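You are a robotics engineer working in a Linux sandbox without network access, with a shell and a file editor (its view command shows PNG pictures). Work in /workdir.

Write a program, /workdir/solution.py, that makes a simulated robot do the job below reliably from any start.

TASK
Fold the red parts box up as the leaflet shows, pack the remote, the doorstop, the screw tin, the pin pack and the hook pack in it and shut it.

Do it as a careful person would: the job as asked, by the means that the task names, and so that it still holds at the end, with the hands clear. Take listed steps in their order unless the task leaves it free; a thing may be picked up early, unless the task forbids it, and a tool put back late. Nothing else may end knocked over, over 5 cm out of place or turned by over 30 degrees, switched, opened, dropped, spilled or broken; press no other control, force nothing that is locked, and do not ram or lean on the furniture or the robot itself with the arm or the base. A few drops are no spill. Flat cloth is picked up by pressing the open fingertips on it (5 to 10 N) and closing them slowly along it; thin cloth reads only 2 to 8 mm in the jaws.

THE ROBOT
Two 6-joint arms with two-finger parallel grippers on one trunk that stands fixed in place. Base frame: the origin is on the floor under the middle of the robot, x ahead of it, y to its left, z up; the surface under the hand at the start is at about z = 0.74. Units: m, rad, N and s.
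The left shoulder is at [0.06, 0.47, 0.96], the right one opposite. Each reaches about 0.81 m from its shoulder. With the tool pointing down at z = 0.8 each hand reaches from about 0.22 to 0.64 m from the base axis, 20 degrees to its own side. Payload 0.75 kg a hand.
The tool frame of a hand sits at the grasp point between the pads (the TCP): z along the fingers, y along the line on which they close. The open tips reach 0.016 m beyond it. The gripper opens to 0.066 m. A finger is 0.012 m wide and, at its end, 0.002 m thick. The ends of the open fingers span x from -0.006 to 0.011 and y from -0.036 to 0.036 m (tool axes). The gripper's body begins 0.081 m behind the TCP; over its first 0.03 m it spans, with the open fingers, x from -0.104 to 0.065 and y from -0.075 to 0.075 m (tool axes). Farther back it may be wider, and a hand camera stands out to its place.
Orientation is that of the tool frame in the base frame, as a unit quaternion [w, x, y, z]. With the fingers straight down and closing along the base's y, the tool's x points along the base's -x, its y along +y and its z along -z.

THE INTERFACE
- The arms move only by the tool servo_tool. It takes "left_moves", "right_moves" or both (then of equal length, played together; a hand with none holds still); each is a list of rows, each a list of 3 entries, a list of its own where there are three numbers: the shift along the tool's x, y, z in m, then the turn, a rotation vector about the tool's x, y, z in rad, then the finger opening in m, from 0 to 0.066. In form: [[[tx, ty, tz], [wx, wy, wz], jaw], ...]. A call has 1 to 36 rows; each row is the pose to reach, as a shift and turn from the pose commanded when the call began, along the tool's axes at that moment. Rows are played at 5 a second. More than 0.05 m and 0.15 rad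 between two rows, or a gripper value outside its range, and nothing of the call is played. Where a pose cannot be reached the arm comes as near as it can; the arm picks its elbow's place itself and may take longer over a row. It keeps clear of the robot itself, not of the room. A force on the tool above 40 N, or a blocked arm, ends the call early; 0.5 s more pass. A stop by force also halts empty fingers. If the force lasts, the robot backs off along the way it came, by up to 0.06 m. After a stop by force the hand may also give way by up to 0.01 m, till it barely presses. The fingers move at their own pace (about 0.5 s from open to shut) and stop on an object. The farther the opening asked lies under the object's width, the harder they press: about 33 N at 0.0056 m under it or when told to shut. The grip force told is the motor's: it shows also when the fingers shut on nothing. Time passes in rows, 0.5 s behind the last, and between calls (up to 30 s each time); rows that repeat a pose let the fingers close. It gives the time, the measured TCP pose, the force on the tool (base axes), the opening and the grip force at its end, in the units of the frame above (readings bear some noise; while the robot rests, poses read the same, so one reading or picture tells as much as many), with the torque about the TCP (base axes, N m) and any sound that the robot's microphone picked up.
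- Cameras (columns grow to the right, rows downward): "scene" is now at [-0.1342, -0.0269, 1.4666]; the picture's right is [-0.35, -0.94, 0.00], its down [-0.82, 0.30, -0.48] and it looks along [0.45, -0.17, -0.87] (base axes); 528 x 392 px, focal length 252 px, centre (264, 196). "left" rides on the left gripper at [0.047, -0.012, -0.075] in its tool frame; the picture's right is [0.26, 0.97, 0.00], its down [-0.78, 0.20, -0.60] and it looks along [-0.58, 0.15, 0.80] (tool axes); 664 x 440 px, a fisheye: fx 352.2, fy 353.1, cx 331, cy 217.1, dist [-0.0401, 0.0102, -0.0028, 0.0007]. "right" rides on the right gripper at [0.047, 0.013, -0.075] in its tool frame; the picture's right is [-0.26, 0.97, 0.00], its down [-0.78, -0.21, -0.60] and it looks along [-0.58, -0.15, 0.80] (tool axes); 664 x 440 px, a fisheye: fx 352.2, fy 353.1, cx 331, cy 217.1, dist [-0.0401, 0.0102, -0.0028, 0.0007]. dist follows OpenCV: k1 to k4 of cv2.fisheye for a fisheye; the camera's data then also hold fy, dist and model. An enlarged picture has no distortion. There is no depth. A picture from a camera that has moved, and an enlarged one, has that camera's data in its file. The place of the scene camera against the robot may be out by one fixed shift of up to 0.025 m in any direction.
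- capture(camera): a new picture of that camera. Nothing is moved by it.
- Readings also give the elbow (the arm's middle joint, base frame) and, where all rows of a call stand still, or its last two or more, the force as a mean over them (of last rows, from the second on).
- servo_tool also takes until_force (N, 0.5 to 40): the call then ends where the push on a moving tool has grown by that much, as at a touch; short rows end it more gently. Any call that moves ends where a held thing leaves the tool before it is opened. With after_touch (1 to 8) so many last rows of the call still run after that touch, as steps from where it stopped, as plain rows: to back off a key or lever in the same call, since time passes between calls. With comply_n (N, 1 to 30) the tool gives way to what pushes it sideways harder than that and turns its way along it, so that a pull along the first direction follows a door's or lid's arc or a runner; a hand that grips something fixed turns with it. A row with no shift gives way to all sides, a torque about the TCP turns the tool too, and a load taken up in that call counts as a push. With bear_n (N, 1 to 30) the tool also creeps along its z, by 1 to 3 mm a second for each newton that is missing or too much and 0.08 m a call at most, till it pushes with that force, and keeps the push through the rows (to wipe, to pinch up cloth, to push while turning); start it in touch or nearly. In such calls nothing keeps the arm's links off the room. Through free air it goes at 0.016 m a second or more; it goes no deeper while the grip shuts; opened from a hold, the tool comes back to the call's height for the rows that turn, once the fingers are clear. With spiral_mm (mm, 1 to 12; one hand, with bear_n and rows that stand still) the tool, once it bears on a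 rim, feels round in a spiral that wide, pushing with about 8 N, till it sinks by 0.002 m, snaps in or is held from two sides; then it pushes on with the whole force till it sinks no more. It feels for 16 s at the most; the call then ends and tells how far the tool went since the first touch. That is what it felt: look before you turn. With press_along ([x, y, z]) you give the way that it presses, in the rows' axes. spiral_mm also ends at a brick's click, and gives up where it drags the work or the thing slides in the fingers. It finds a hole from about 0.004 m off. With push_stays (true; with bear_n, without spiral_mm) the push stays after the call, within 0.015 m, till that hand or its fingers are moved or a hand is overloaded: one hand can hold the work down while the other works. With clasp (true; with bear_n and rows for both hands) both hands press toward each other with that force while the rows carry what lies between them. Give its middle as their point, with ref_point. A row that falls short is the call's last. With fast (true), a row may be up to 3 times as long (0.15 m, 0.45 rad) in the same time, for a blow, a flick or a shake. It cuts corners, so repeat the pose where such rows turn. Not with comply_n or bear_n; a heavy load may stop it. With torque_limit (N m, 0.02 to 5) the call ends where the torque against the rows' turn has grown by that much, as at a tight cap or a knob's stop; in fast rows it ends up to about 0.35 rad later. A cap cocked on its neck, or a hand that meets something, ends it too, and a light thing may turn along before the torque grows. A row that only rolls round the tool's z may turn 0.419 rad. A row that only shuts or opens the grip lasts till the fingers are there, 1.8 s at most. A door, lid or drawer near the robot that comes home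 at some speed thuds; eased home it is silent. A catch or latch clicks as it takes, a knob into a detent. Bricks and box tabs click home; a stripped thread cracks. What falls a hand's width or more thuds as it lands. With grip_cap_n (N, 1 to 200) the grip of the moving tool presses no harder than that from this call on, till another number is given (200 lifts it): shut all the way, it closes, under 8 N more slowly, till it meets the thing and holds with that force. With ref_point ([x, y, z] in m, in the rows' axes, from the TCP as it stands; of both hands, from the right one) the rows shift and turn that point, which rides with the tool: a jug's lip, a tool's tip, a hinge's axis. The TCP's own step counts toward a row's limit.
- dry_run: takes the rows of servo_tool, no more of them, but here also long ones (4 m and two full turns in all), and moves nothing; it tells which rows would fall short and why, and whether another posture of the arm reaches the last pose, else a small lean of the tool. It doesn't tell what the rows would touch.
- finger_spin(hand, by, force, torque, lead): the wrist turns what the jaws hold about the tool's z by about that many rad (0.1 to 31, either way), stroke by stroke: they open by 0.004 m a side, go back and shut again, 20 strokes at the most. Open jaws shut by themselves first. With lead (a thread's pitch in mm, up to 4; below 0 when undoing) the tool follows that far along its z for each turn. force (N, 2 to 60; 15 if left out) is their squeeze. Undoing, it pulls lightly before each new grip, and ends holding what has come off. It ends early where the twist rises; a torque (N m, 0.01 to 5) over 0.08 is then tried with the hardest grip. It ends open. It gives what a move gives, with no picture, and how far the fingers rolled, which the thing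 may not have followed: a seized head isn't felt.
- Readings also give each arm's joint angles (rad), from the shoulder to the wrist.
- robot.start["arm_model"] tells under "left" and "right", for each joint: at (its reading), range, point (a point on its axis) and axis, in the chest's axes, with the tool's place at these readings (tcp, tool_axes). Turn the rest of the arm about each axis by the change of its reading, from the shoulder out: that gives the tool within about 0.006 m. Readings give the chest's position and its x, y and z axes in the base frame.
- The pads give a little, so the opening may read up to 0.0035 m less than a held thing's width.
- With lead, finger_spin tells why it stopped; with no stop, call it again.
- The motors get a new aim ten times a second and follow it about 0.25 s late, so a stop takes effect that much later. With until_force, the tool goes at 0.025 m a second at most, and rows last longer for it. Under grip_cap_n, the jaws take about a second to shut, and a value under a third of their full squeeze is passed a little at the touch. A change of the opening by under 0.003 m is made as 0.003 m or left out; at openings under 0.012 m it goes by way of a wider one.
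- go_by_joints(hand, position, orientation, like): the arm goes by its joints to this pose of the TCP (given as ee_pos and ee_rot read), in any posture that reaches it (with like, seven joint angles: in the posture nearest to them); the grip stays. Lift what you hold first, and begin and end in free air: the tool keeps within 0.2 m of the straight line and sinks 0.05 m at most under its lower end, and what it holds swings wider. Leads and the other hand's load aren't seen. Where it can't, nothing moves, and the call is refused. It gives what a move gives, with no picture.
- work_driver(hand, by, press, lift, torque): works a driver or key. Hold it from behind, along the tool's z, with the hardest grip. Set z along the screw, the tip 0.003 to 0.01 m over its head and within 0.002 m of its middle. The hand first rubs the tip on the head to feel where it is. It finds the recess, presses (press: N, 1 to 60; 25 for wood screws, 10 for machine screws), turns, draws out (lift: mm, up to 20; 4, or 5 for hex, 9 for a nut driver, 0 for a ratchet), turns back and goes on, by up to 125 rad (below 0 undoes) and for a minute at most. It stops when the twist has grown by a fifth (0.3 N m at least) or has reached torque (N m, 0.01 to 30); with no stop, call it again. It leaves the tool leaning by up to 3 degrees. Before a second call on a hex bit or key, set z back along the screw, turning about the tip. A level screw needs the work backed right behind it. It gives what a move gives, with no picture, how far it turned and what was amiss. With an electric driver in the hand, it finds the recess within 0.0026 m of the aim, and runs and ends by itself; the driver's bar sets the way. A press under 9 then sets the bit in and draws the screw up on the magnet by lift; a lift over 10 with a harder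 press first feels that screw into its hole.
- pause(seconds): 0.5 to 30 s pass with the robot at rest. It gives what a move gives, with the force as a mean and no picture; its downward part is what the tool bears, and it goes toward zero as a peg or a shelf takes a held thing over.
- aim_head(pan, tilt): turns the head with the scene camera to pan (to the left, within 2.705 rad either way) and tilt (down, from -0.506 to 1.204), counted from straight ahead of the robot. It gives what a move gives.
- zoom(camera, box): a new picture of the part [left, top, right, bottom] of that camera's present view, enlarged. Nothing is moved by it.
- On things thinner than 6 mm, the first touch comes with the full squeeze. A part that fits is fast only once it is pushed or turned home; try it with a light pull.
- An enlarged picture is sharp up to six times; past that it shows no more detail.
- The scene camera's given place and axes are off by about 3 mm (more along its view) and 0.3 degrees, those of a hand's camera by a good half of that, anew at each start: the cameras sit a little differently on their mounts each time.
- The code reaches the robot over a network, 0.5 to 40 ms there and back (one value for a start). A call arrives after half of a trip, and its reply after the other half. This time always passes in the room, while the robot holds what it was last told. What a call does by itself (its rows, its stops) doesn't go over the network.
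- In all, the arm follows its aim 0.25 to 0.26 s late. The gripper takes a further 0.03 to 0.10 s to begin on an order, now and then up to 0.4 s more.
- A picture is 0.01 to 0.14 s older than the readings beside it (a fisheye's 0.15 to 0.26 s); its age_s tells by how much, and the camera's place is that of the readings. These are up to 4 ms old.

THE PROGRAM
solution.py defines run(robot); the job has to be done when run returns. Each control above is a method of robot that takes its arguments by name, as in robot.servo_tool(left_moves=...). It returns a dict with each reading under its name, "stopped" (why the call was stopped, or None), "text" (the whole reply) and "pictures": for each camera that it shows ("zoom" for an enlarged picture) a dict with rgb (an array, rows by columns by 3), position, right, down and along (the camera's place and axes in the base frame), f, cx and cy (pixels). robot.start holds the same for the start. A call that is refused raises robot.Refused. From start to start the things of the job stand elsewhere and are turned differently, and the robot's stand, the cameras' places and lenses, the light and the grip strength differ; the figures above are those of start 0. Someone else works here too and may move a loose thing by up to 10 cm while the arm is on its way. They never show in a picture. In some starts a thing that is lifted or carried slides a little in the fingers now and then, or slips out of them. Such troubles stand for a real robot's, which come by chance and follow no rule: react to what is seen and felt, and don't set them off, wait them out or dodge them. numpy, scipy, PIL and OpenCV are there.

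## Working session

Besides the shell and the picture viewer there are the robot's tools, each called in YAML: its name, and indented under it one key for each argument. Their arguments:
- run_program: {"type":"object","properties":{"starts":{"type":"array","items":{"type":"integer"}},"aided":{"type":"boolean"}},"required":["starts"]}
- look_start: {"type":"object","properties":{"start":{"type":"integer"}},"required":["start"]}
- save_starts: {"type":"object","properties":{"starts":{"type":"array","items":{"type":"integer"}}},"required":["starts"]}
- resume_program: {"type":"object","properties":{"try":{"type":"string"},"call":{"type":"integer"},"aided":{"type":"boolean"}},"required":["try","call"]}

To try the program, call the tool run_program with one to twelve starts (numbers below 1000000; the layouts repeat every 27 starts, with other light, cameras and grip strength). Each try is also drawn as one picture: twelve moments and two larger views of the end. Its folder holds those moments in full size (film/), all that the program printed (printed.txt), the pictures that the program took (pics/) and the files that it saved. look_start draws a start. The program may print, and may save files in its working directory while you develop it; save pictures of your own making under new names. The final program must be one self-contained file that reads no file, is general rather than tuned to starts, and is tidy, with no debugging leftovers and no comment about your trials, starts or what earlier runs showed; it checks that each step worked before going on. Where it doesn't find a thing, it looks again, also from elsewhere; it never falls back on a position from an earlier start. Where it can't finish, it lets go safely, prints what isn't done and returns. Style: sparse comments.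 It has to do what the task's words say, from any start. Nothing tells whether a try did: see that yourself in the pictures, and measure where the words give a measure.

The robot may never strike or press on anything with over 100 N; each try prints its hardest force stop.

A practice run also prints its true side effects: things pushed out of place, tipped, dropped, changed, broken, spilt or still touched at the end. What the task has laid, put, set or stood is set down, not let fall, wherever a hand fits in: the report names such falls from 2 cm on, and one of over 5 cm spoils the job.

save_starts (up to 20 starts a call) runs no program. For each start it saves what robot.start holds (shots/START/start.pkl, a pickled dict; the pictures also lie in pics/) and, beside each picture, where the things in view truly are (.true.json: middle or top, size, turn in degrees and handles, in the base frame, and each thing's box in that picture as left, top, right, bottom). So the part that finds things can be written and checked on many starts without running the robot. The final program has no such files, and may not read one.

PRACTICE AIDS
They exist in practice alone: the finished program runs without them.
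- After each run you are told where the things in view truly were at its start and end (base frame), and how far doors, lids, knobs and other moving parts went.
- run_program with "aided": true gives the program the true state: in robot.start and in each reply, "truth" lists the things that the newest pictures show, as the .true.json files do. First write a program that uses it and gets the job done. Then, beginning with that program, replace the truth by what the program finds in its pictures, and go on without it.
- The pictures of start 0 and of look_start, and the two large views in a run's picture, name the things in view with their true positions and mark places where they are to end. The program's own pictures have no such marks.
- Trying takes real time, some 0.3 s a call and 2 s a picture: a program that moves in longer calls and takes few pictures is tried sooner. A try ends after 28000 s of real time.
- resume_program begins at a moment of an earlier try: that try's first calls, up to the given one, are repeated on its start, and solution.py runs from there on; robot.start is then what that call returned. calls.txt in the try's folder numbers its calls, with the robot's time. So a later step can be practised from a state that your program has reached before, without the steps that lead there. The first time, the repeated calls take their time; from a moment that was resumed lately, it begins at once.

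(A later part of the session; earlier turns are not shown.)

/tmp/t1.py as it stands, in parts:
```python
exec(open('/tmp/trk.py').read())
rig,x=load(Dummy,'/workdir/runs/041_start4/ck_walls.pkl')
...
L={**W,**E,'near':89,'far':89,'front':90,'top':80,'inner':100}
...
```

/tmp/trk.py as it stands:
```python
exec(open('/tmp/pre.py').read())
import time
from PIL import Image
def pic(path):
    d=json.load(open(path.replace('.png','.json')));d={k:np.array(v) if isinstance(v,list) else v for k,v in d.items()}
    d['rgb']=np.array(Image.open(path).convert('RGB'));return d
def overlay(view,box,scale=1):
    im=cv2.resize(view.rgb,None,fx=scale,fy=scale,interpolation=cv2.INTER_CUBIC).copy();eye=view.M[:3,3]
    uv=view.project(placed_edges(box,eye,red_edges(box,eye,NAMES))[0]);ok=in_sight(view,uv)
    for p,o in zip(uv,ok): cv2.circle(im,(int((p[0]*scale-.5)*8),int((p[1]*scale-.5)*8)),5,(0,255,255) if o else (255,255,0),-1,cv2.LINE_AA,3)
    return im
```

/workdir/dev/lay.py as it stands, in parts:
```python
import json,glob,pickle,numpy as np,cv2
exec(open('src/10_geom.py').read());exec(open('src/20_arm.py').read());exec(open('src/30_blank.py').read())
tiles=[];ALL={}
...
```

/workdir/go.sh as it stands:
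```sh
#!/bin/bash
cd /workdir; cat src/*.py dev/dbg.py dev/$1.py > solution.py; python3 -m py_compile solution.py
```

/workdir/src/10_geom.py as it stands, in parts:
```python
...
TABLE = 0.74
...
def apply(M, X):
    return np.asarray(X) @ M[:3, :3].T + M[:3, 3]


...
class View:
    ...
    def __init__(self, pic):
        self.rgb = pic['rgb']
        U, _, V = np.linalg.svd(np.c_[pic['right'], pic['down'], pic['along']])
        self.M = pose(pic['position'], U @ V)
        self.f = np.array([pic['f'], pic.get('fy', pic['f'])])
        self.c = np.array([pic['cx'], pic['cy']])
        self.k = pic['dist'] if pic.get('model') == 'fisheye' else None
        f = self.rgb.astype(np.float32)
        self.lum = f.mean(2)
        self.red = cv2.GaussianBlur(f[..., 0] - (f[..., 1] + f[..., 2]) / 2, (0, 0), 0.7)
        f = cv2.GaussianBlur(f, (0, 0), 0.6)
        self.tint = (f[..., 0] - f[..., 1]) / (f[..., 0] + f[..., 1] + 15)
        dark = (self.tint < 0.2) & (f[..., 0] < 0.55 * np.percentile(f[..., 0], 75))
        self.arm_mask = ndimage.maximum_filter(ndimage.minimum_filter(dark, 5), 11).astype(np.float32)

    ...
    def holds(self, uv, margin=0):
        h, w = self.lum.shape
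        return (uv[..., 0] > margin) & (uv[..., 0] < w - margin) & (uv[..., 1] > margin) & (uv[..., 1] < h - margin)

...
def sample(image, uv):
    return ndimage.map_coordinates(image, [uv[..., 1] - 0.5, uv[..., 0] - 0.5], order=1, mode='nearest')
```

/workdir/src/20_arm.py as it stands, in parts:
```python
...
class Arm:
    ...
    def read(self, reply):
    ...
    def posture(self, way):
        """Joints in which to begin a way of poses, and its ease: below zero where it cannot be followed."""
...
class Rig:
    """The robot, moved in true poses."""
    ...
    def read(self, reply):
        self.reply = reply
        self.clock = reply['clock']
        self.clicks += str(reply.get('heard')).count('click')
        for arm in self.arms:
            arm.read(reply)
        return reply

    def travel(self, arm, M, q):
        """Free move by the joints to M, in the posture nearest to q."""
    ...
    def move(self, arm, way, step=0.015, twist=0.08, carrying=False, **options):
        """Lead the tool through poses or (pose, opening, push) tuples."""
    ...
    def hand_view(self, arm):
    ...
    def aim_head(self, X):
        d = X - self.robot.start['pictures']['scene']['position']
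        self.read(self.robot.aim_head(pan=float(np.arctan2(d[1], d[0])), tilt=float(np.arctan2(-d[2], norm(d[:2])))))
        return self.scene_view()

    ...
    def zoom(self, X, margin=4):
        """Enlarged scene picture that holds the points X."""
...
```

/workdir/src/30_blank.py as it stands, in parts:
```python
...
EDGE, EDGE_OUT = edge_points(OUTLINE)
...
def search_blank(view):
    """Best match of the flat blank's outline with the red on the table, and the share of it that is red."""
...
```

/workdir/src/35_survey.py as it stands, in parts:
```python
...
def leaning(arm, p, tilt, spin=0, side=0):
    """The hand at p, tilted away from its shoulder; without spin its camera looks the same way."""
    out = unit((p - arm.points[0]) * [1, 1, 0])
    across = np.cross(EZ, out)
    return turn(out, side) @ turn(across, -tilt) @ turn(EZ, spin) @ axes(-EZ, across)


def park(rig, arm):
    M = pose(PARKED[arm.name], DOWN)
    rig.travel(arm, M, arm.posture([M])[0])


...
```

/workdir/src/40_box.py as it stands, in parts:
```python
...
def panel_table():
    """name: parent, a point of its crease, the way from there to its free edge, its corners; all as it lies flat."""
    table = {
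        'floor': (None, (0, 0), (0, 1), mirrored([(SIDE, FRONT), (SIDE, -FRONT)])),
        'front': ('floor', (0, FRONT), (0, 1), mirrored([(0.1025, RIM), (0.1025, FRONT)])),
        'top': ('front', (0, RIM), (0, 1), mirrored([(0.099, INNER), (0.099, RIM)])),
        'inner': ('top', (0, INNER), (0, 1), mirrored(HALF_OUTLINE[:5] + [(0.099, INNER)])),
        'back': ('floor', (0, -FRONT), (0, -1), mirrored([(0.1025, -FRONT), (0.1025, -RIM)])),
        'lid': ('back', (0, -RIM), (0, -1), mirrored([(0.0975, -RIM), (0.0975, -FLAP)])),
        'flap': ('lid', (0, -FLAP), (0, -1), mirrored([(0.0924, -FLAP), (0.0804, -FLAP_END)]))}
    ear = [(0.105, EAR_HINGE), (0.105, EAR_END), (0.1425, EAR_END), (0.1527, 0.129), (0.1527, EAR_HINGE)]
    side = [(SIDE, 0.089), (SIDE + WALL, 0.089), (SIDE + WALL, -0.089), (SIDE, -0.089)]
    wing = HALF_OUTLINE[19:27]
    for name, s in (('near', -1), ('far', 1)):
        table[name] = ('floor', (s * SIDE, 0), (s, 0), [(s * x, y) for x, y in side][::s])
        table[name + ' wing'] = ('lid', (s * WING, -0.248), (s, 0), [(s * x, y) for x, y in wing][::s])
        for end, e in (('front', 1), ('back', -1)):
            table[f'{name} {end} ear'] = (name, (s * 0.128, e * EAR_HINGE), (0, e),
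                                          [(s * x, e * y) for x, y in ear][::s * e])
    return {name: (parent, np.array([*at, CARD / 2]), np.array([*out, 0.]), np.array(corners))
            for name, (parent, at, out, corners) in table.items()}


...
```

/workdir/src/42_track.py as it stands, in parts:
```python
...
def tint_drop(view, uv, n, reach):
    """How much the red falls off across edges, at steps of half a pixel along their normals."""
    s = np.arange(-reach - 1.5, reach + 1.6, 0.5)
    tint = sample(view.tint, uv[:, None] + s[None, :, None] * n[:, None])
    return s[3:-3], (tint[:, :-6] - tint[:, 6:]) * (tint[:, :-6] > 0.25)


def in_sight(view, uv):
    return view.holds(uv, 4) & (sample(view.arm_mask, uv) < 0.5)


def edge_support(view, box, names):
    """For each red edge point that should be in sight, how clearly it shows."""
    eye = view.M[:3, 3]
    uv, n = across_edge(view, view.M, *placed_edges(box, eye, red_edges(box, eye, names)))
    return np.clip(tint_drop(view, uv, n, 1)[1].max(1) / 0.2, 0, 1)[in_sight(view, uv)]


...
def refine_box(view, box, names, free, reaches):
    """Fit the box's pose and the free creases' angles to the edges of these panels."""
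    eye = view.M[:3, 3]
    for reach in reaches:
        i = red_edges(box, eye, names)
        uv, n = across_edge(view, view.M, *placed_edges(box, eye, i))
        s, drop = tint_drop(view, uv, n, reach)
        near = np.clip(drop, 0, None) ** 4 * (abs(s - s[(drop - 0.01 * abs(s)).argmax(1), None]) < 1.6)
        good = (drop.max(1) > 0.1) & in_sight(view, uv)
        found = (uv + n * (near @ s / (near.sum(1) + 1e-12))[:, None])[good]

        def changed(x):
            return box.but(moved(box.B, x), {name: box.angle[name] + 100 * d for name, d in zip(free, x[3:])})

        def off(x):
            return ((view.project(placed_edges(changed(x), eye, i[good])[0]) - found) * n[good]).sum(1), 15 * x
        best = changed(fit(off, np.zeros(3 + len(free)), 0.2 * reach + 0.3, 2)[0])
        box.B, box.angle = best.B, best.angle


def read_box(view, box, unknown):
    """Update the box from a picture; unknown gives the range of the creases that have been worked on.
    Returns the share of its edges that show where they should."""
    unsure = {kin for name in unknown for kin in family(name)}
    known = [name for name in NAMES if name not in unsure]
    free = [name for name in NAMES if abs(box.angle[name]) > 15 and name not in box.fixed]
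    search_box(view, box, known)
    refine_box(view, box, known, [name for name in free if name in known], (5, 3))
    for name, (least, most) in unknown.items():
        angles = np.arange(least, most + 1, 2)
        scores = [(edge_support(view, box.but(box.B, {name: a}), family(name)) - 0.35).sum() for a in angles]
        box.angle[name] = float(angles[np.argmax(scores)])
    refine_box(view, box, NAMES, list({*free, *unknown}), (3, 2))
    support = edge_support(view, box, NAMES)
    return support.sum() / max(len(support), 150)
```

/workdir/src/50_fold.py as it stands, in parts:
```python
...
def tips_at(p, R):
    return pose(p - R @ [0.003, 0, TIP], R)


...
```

View /tmp/m.png

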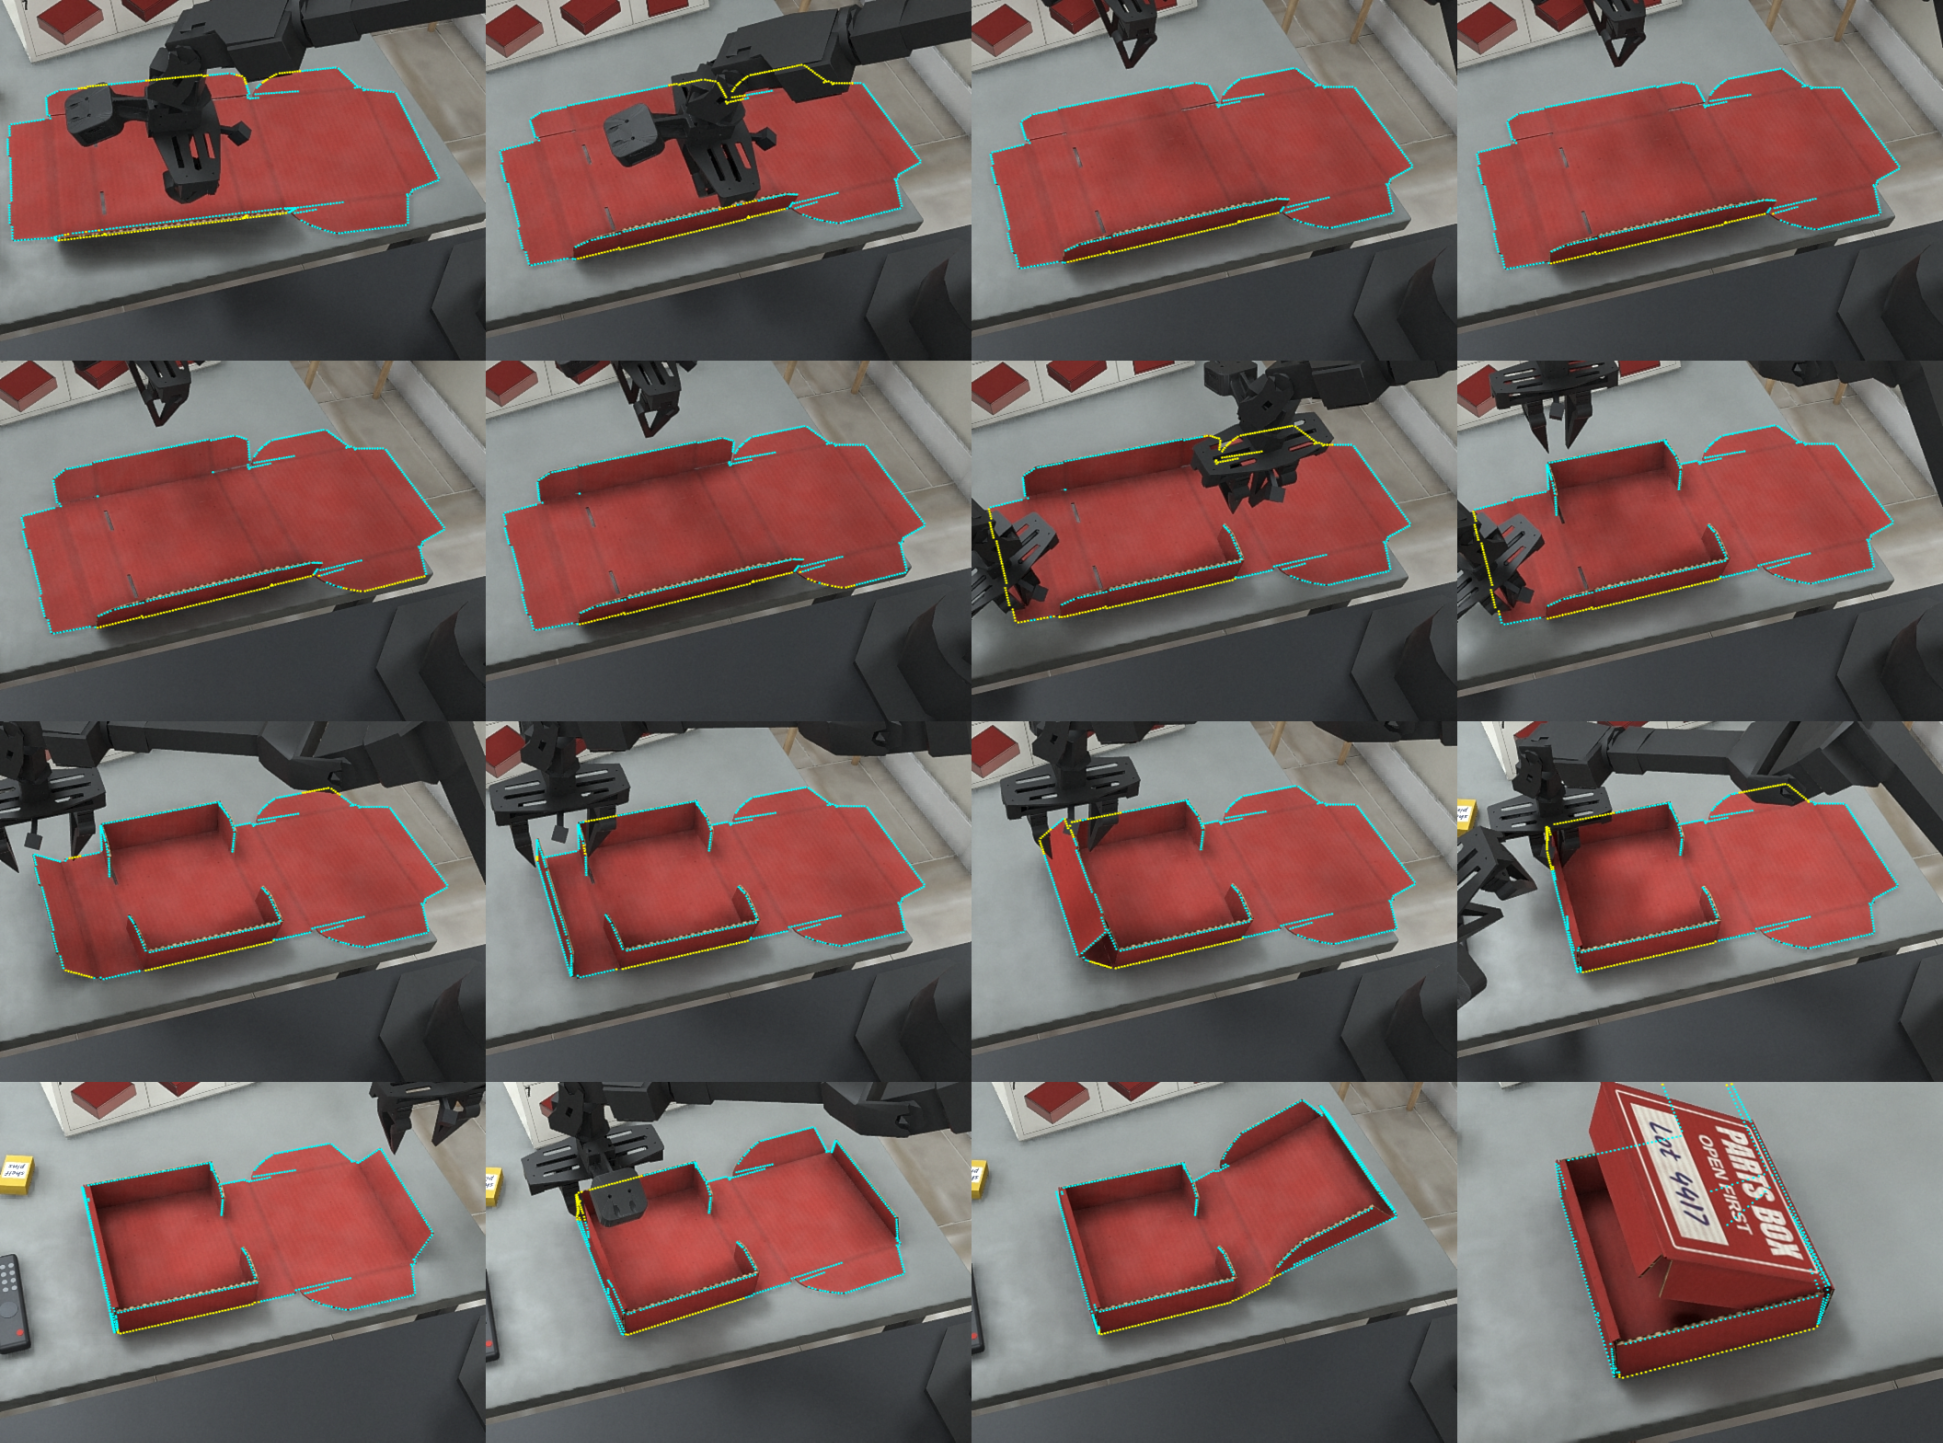

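```bash
cd /workdir && python3 - <<'E'
s=open('src/40_box.py').read()
s=s.replace("HALF_OUTLINE[19:27]","HALF_OUTLINE[18:26]")
open('src/40_box.py','w').write(s)
s=open('src/42_track.py').read()
s=s.replace("""    return np.clip(tint_drop(view, uv, n, 1)[1].max(1) / 0.2, 0, 1)[in_sight(view, uv)]
""","""    support = np.clip(tint_drop(view, uv, n, 1)[1].max(1) / 0.2, 0, 1)
    return support[view.holds(uv, 4) & ((sample(view.dark, uv) < 0.5) | (support > 0.5))]
""")
s=s.replace("""def in_sight(view, uv):
    return view.holds(uv, 4) & (sample(view.arm_mask, uv) < 0.5)


""","")
s=s.replace("good = (drop.max(1) > 0.1) & in_sight(view, uv)","good = (drop.max(1) > 0.1) & view.holds(uv, 4)")
s=s.replace("""    unsure = {kin""","""    if box.angle['back'] + box.angle['lid'] > 75 or 'lid' in unknown:
        view.tint[ndimage.binary_fill_holes(view.tint > 0.3) & ndimage.binary_dilation(view.tint < 0.3, iterations=2)
                  & ndimage.binary_erosion(ndimage.binary_fill_holes(view.tint > 0.3), iterations=2)] = 0.5
    unsure = {kin""")
open('src/42_track.py','w').write(s)
s=open('src/10_geom.py').read()
s=s.replace("self.arm_mask =","self.dark =")
open('src/10_geom.py','w').write(s)
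s=open('/tmp/trk.py').read().replace("in_sight(view,uv)","sample(view.dark,uv)<.5");open('/tmp/trk.py','w').write(s)
E
python3 /tmp/t1.py | tail -4
cat > dev/e28.py <<'E'
def run(robot):
    rig=Rig(robot);L,R=rig.arms
    for a in rig.arms: park(rig,a)
    w=rig.aim_head(np.array([0.42,-0.12,TABLE]));B,s=search_blank(w)
    whole=rig.zoom(apply(B,EDGE),10);T={t['name']:t for t in rig.last['truth']}
    area=rig.zoom([[x,y,TABLE] for x in(.22,.78) for y in(-.16,.42)]);T.update({t['name']:t for t in rig.last['truth']})
    out=dict(wide=w,whole=whole,area=area,B=B,truth=T,close={},hand={})
    for n in('remote','doorstop','screw tin','pin pack','hook pack','top hub'):
        if n not in T: print('missing',n);continue
        out['close'][n]=rig.zoom([T[n]['centre']])
    for n in('screw tin','hook pack','doorstop'):
        if n not in T: continue
        p=np.array(T[n]['centre'])+[0,0,.12]
        for tilt in(0,15,25,35,45):
            M=tips_at(p,leaning(L,p,tilt));q,e=L.posture([M])
            if e>0: break
        if e<=0: continue
        rig.travel(L,M,q);rig.move(L,[L.goal]);v=rig.hand_view(L);v.arm=None;out['hand'][n]=v
    def slim(v): return {k:x for k,x in v.__dict__.items() if k in('rgb','M','f','c','k','given')}
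    for k in('wide','whole','area'): out[k]=slim(out[k])
    for k in('close','hand'): out[k]={n:slim(v) for n,v in out[k].items()}
    pickle.dump(out,open('data.pkl','wb'))
E
./go.sh e28
```

```text
053 435 0.65s q=0.94 [ 0.392 -0.135] -0.3 front=88 top=80 inner=100 flap=61 near=87 near front ear=88 near back ear=90 far=89 far front ear=88 far back ear=89
053 535 0.62s q=0.93 [ 0.402 -0.175] 5.5 front=101 top=80 inner=100 flap=103 near=87 near front ear=88 near back ear=91 far=89 far wing=52 far front ear=88 far back ear=90
056 626 0.47s q=0.85 [ 0.391 -0.168] 1.5 front=89 top=80 inner=100 back=21 flap=103 near=89 near wing=97 near front ear=88 near back ear=92 far=90 far wing=70 far front ear=88 far back ear=89
056 684 0.48s q=0.88 [ 0.388 -0.164] 2.0 front=90 top=80 inner=100 back=84 lid=63 flap=105 near=95 near wing=92 near front ear=88 near back ear=88 far=90 far wing=83 far front ear=88 far back ear=87
```

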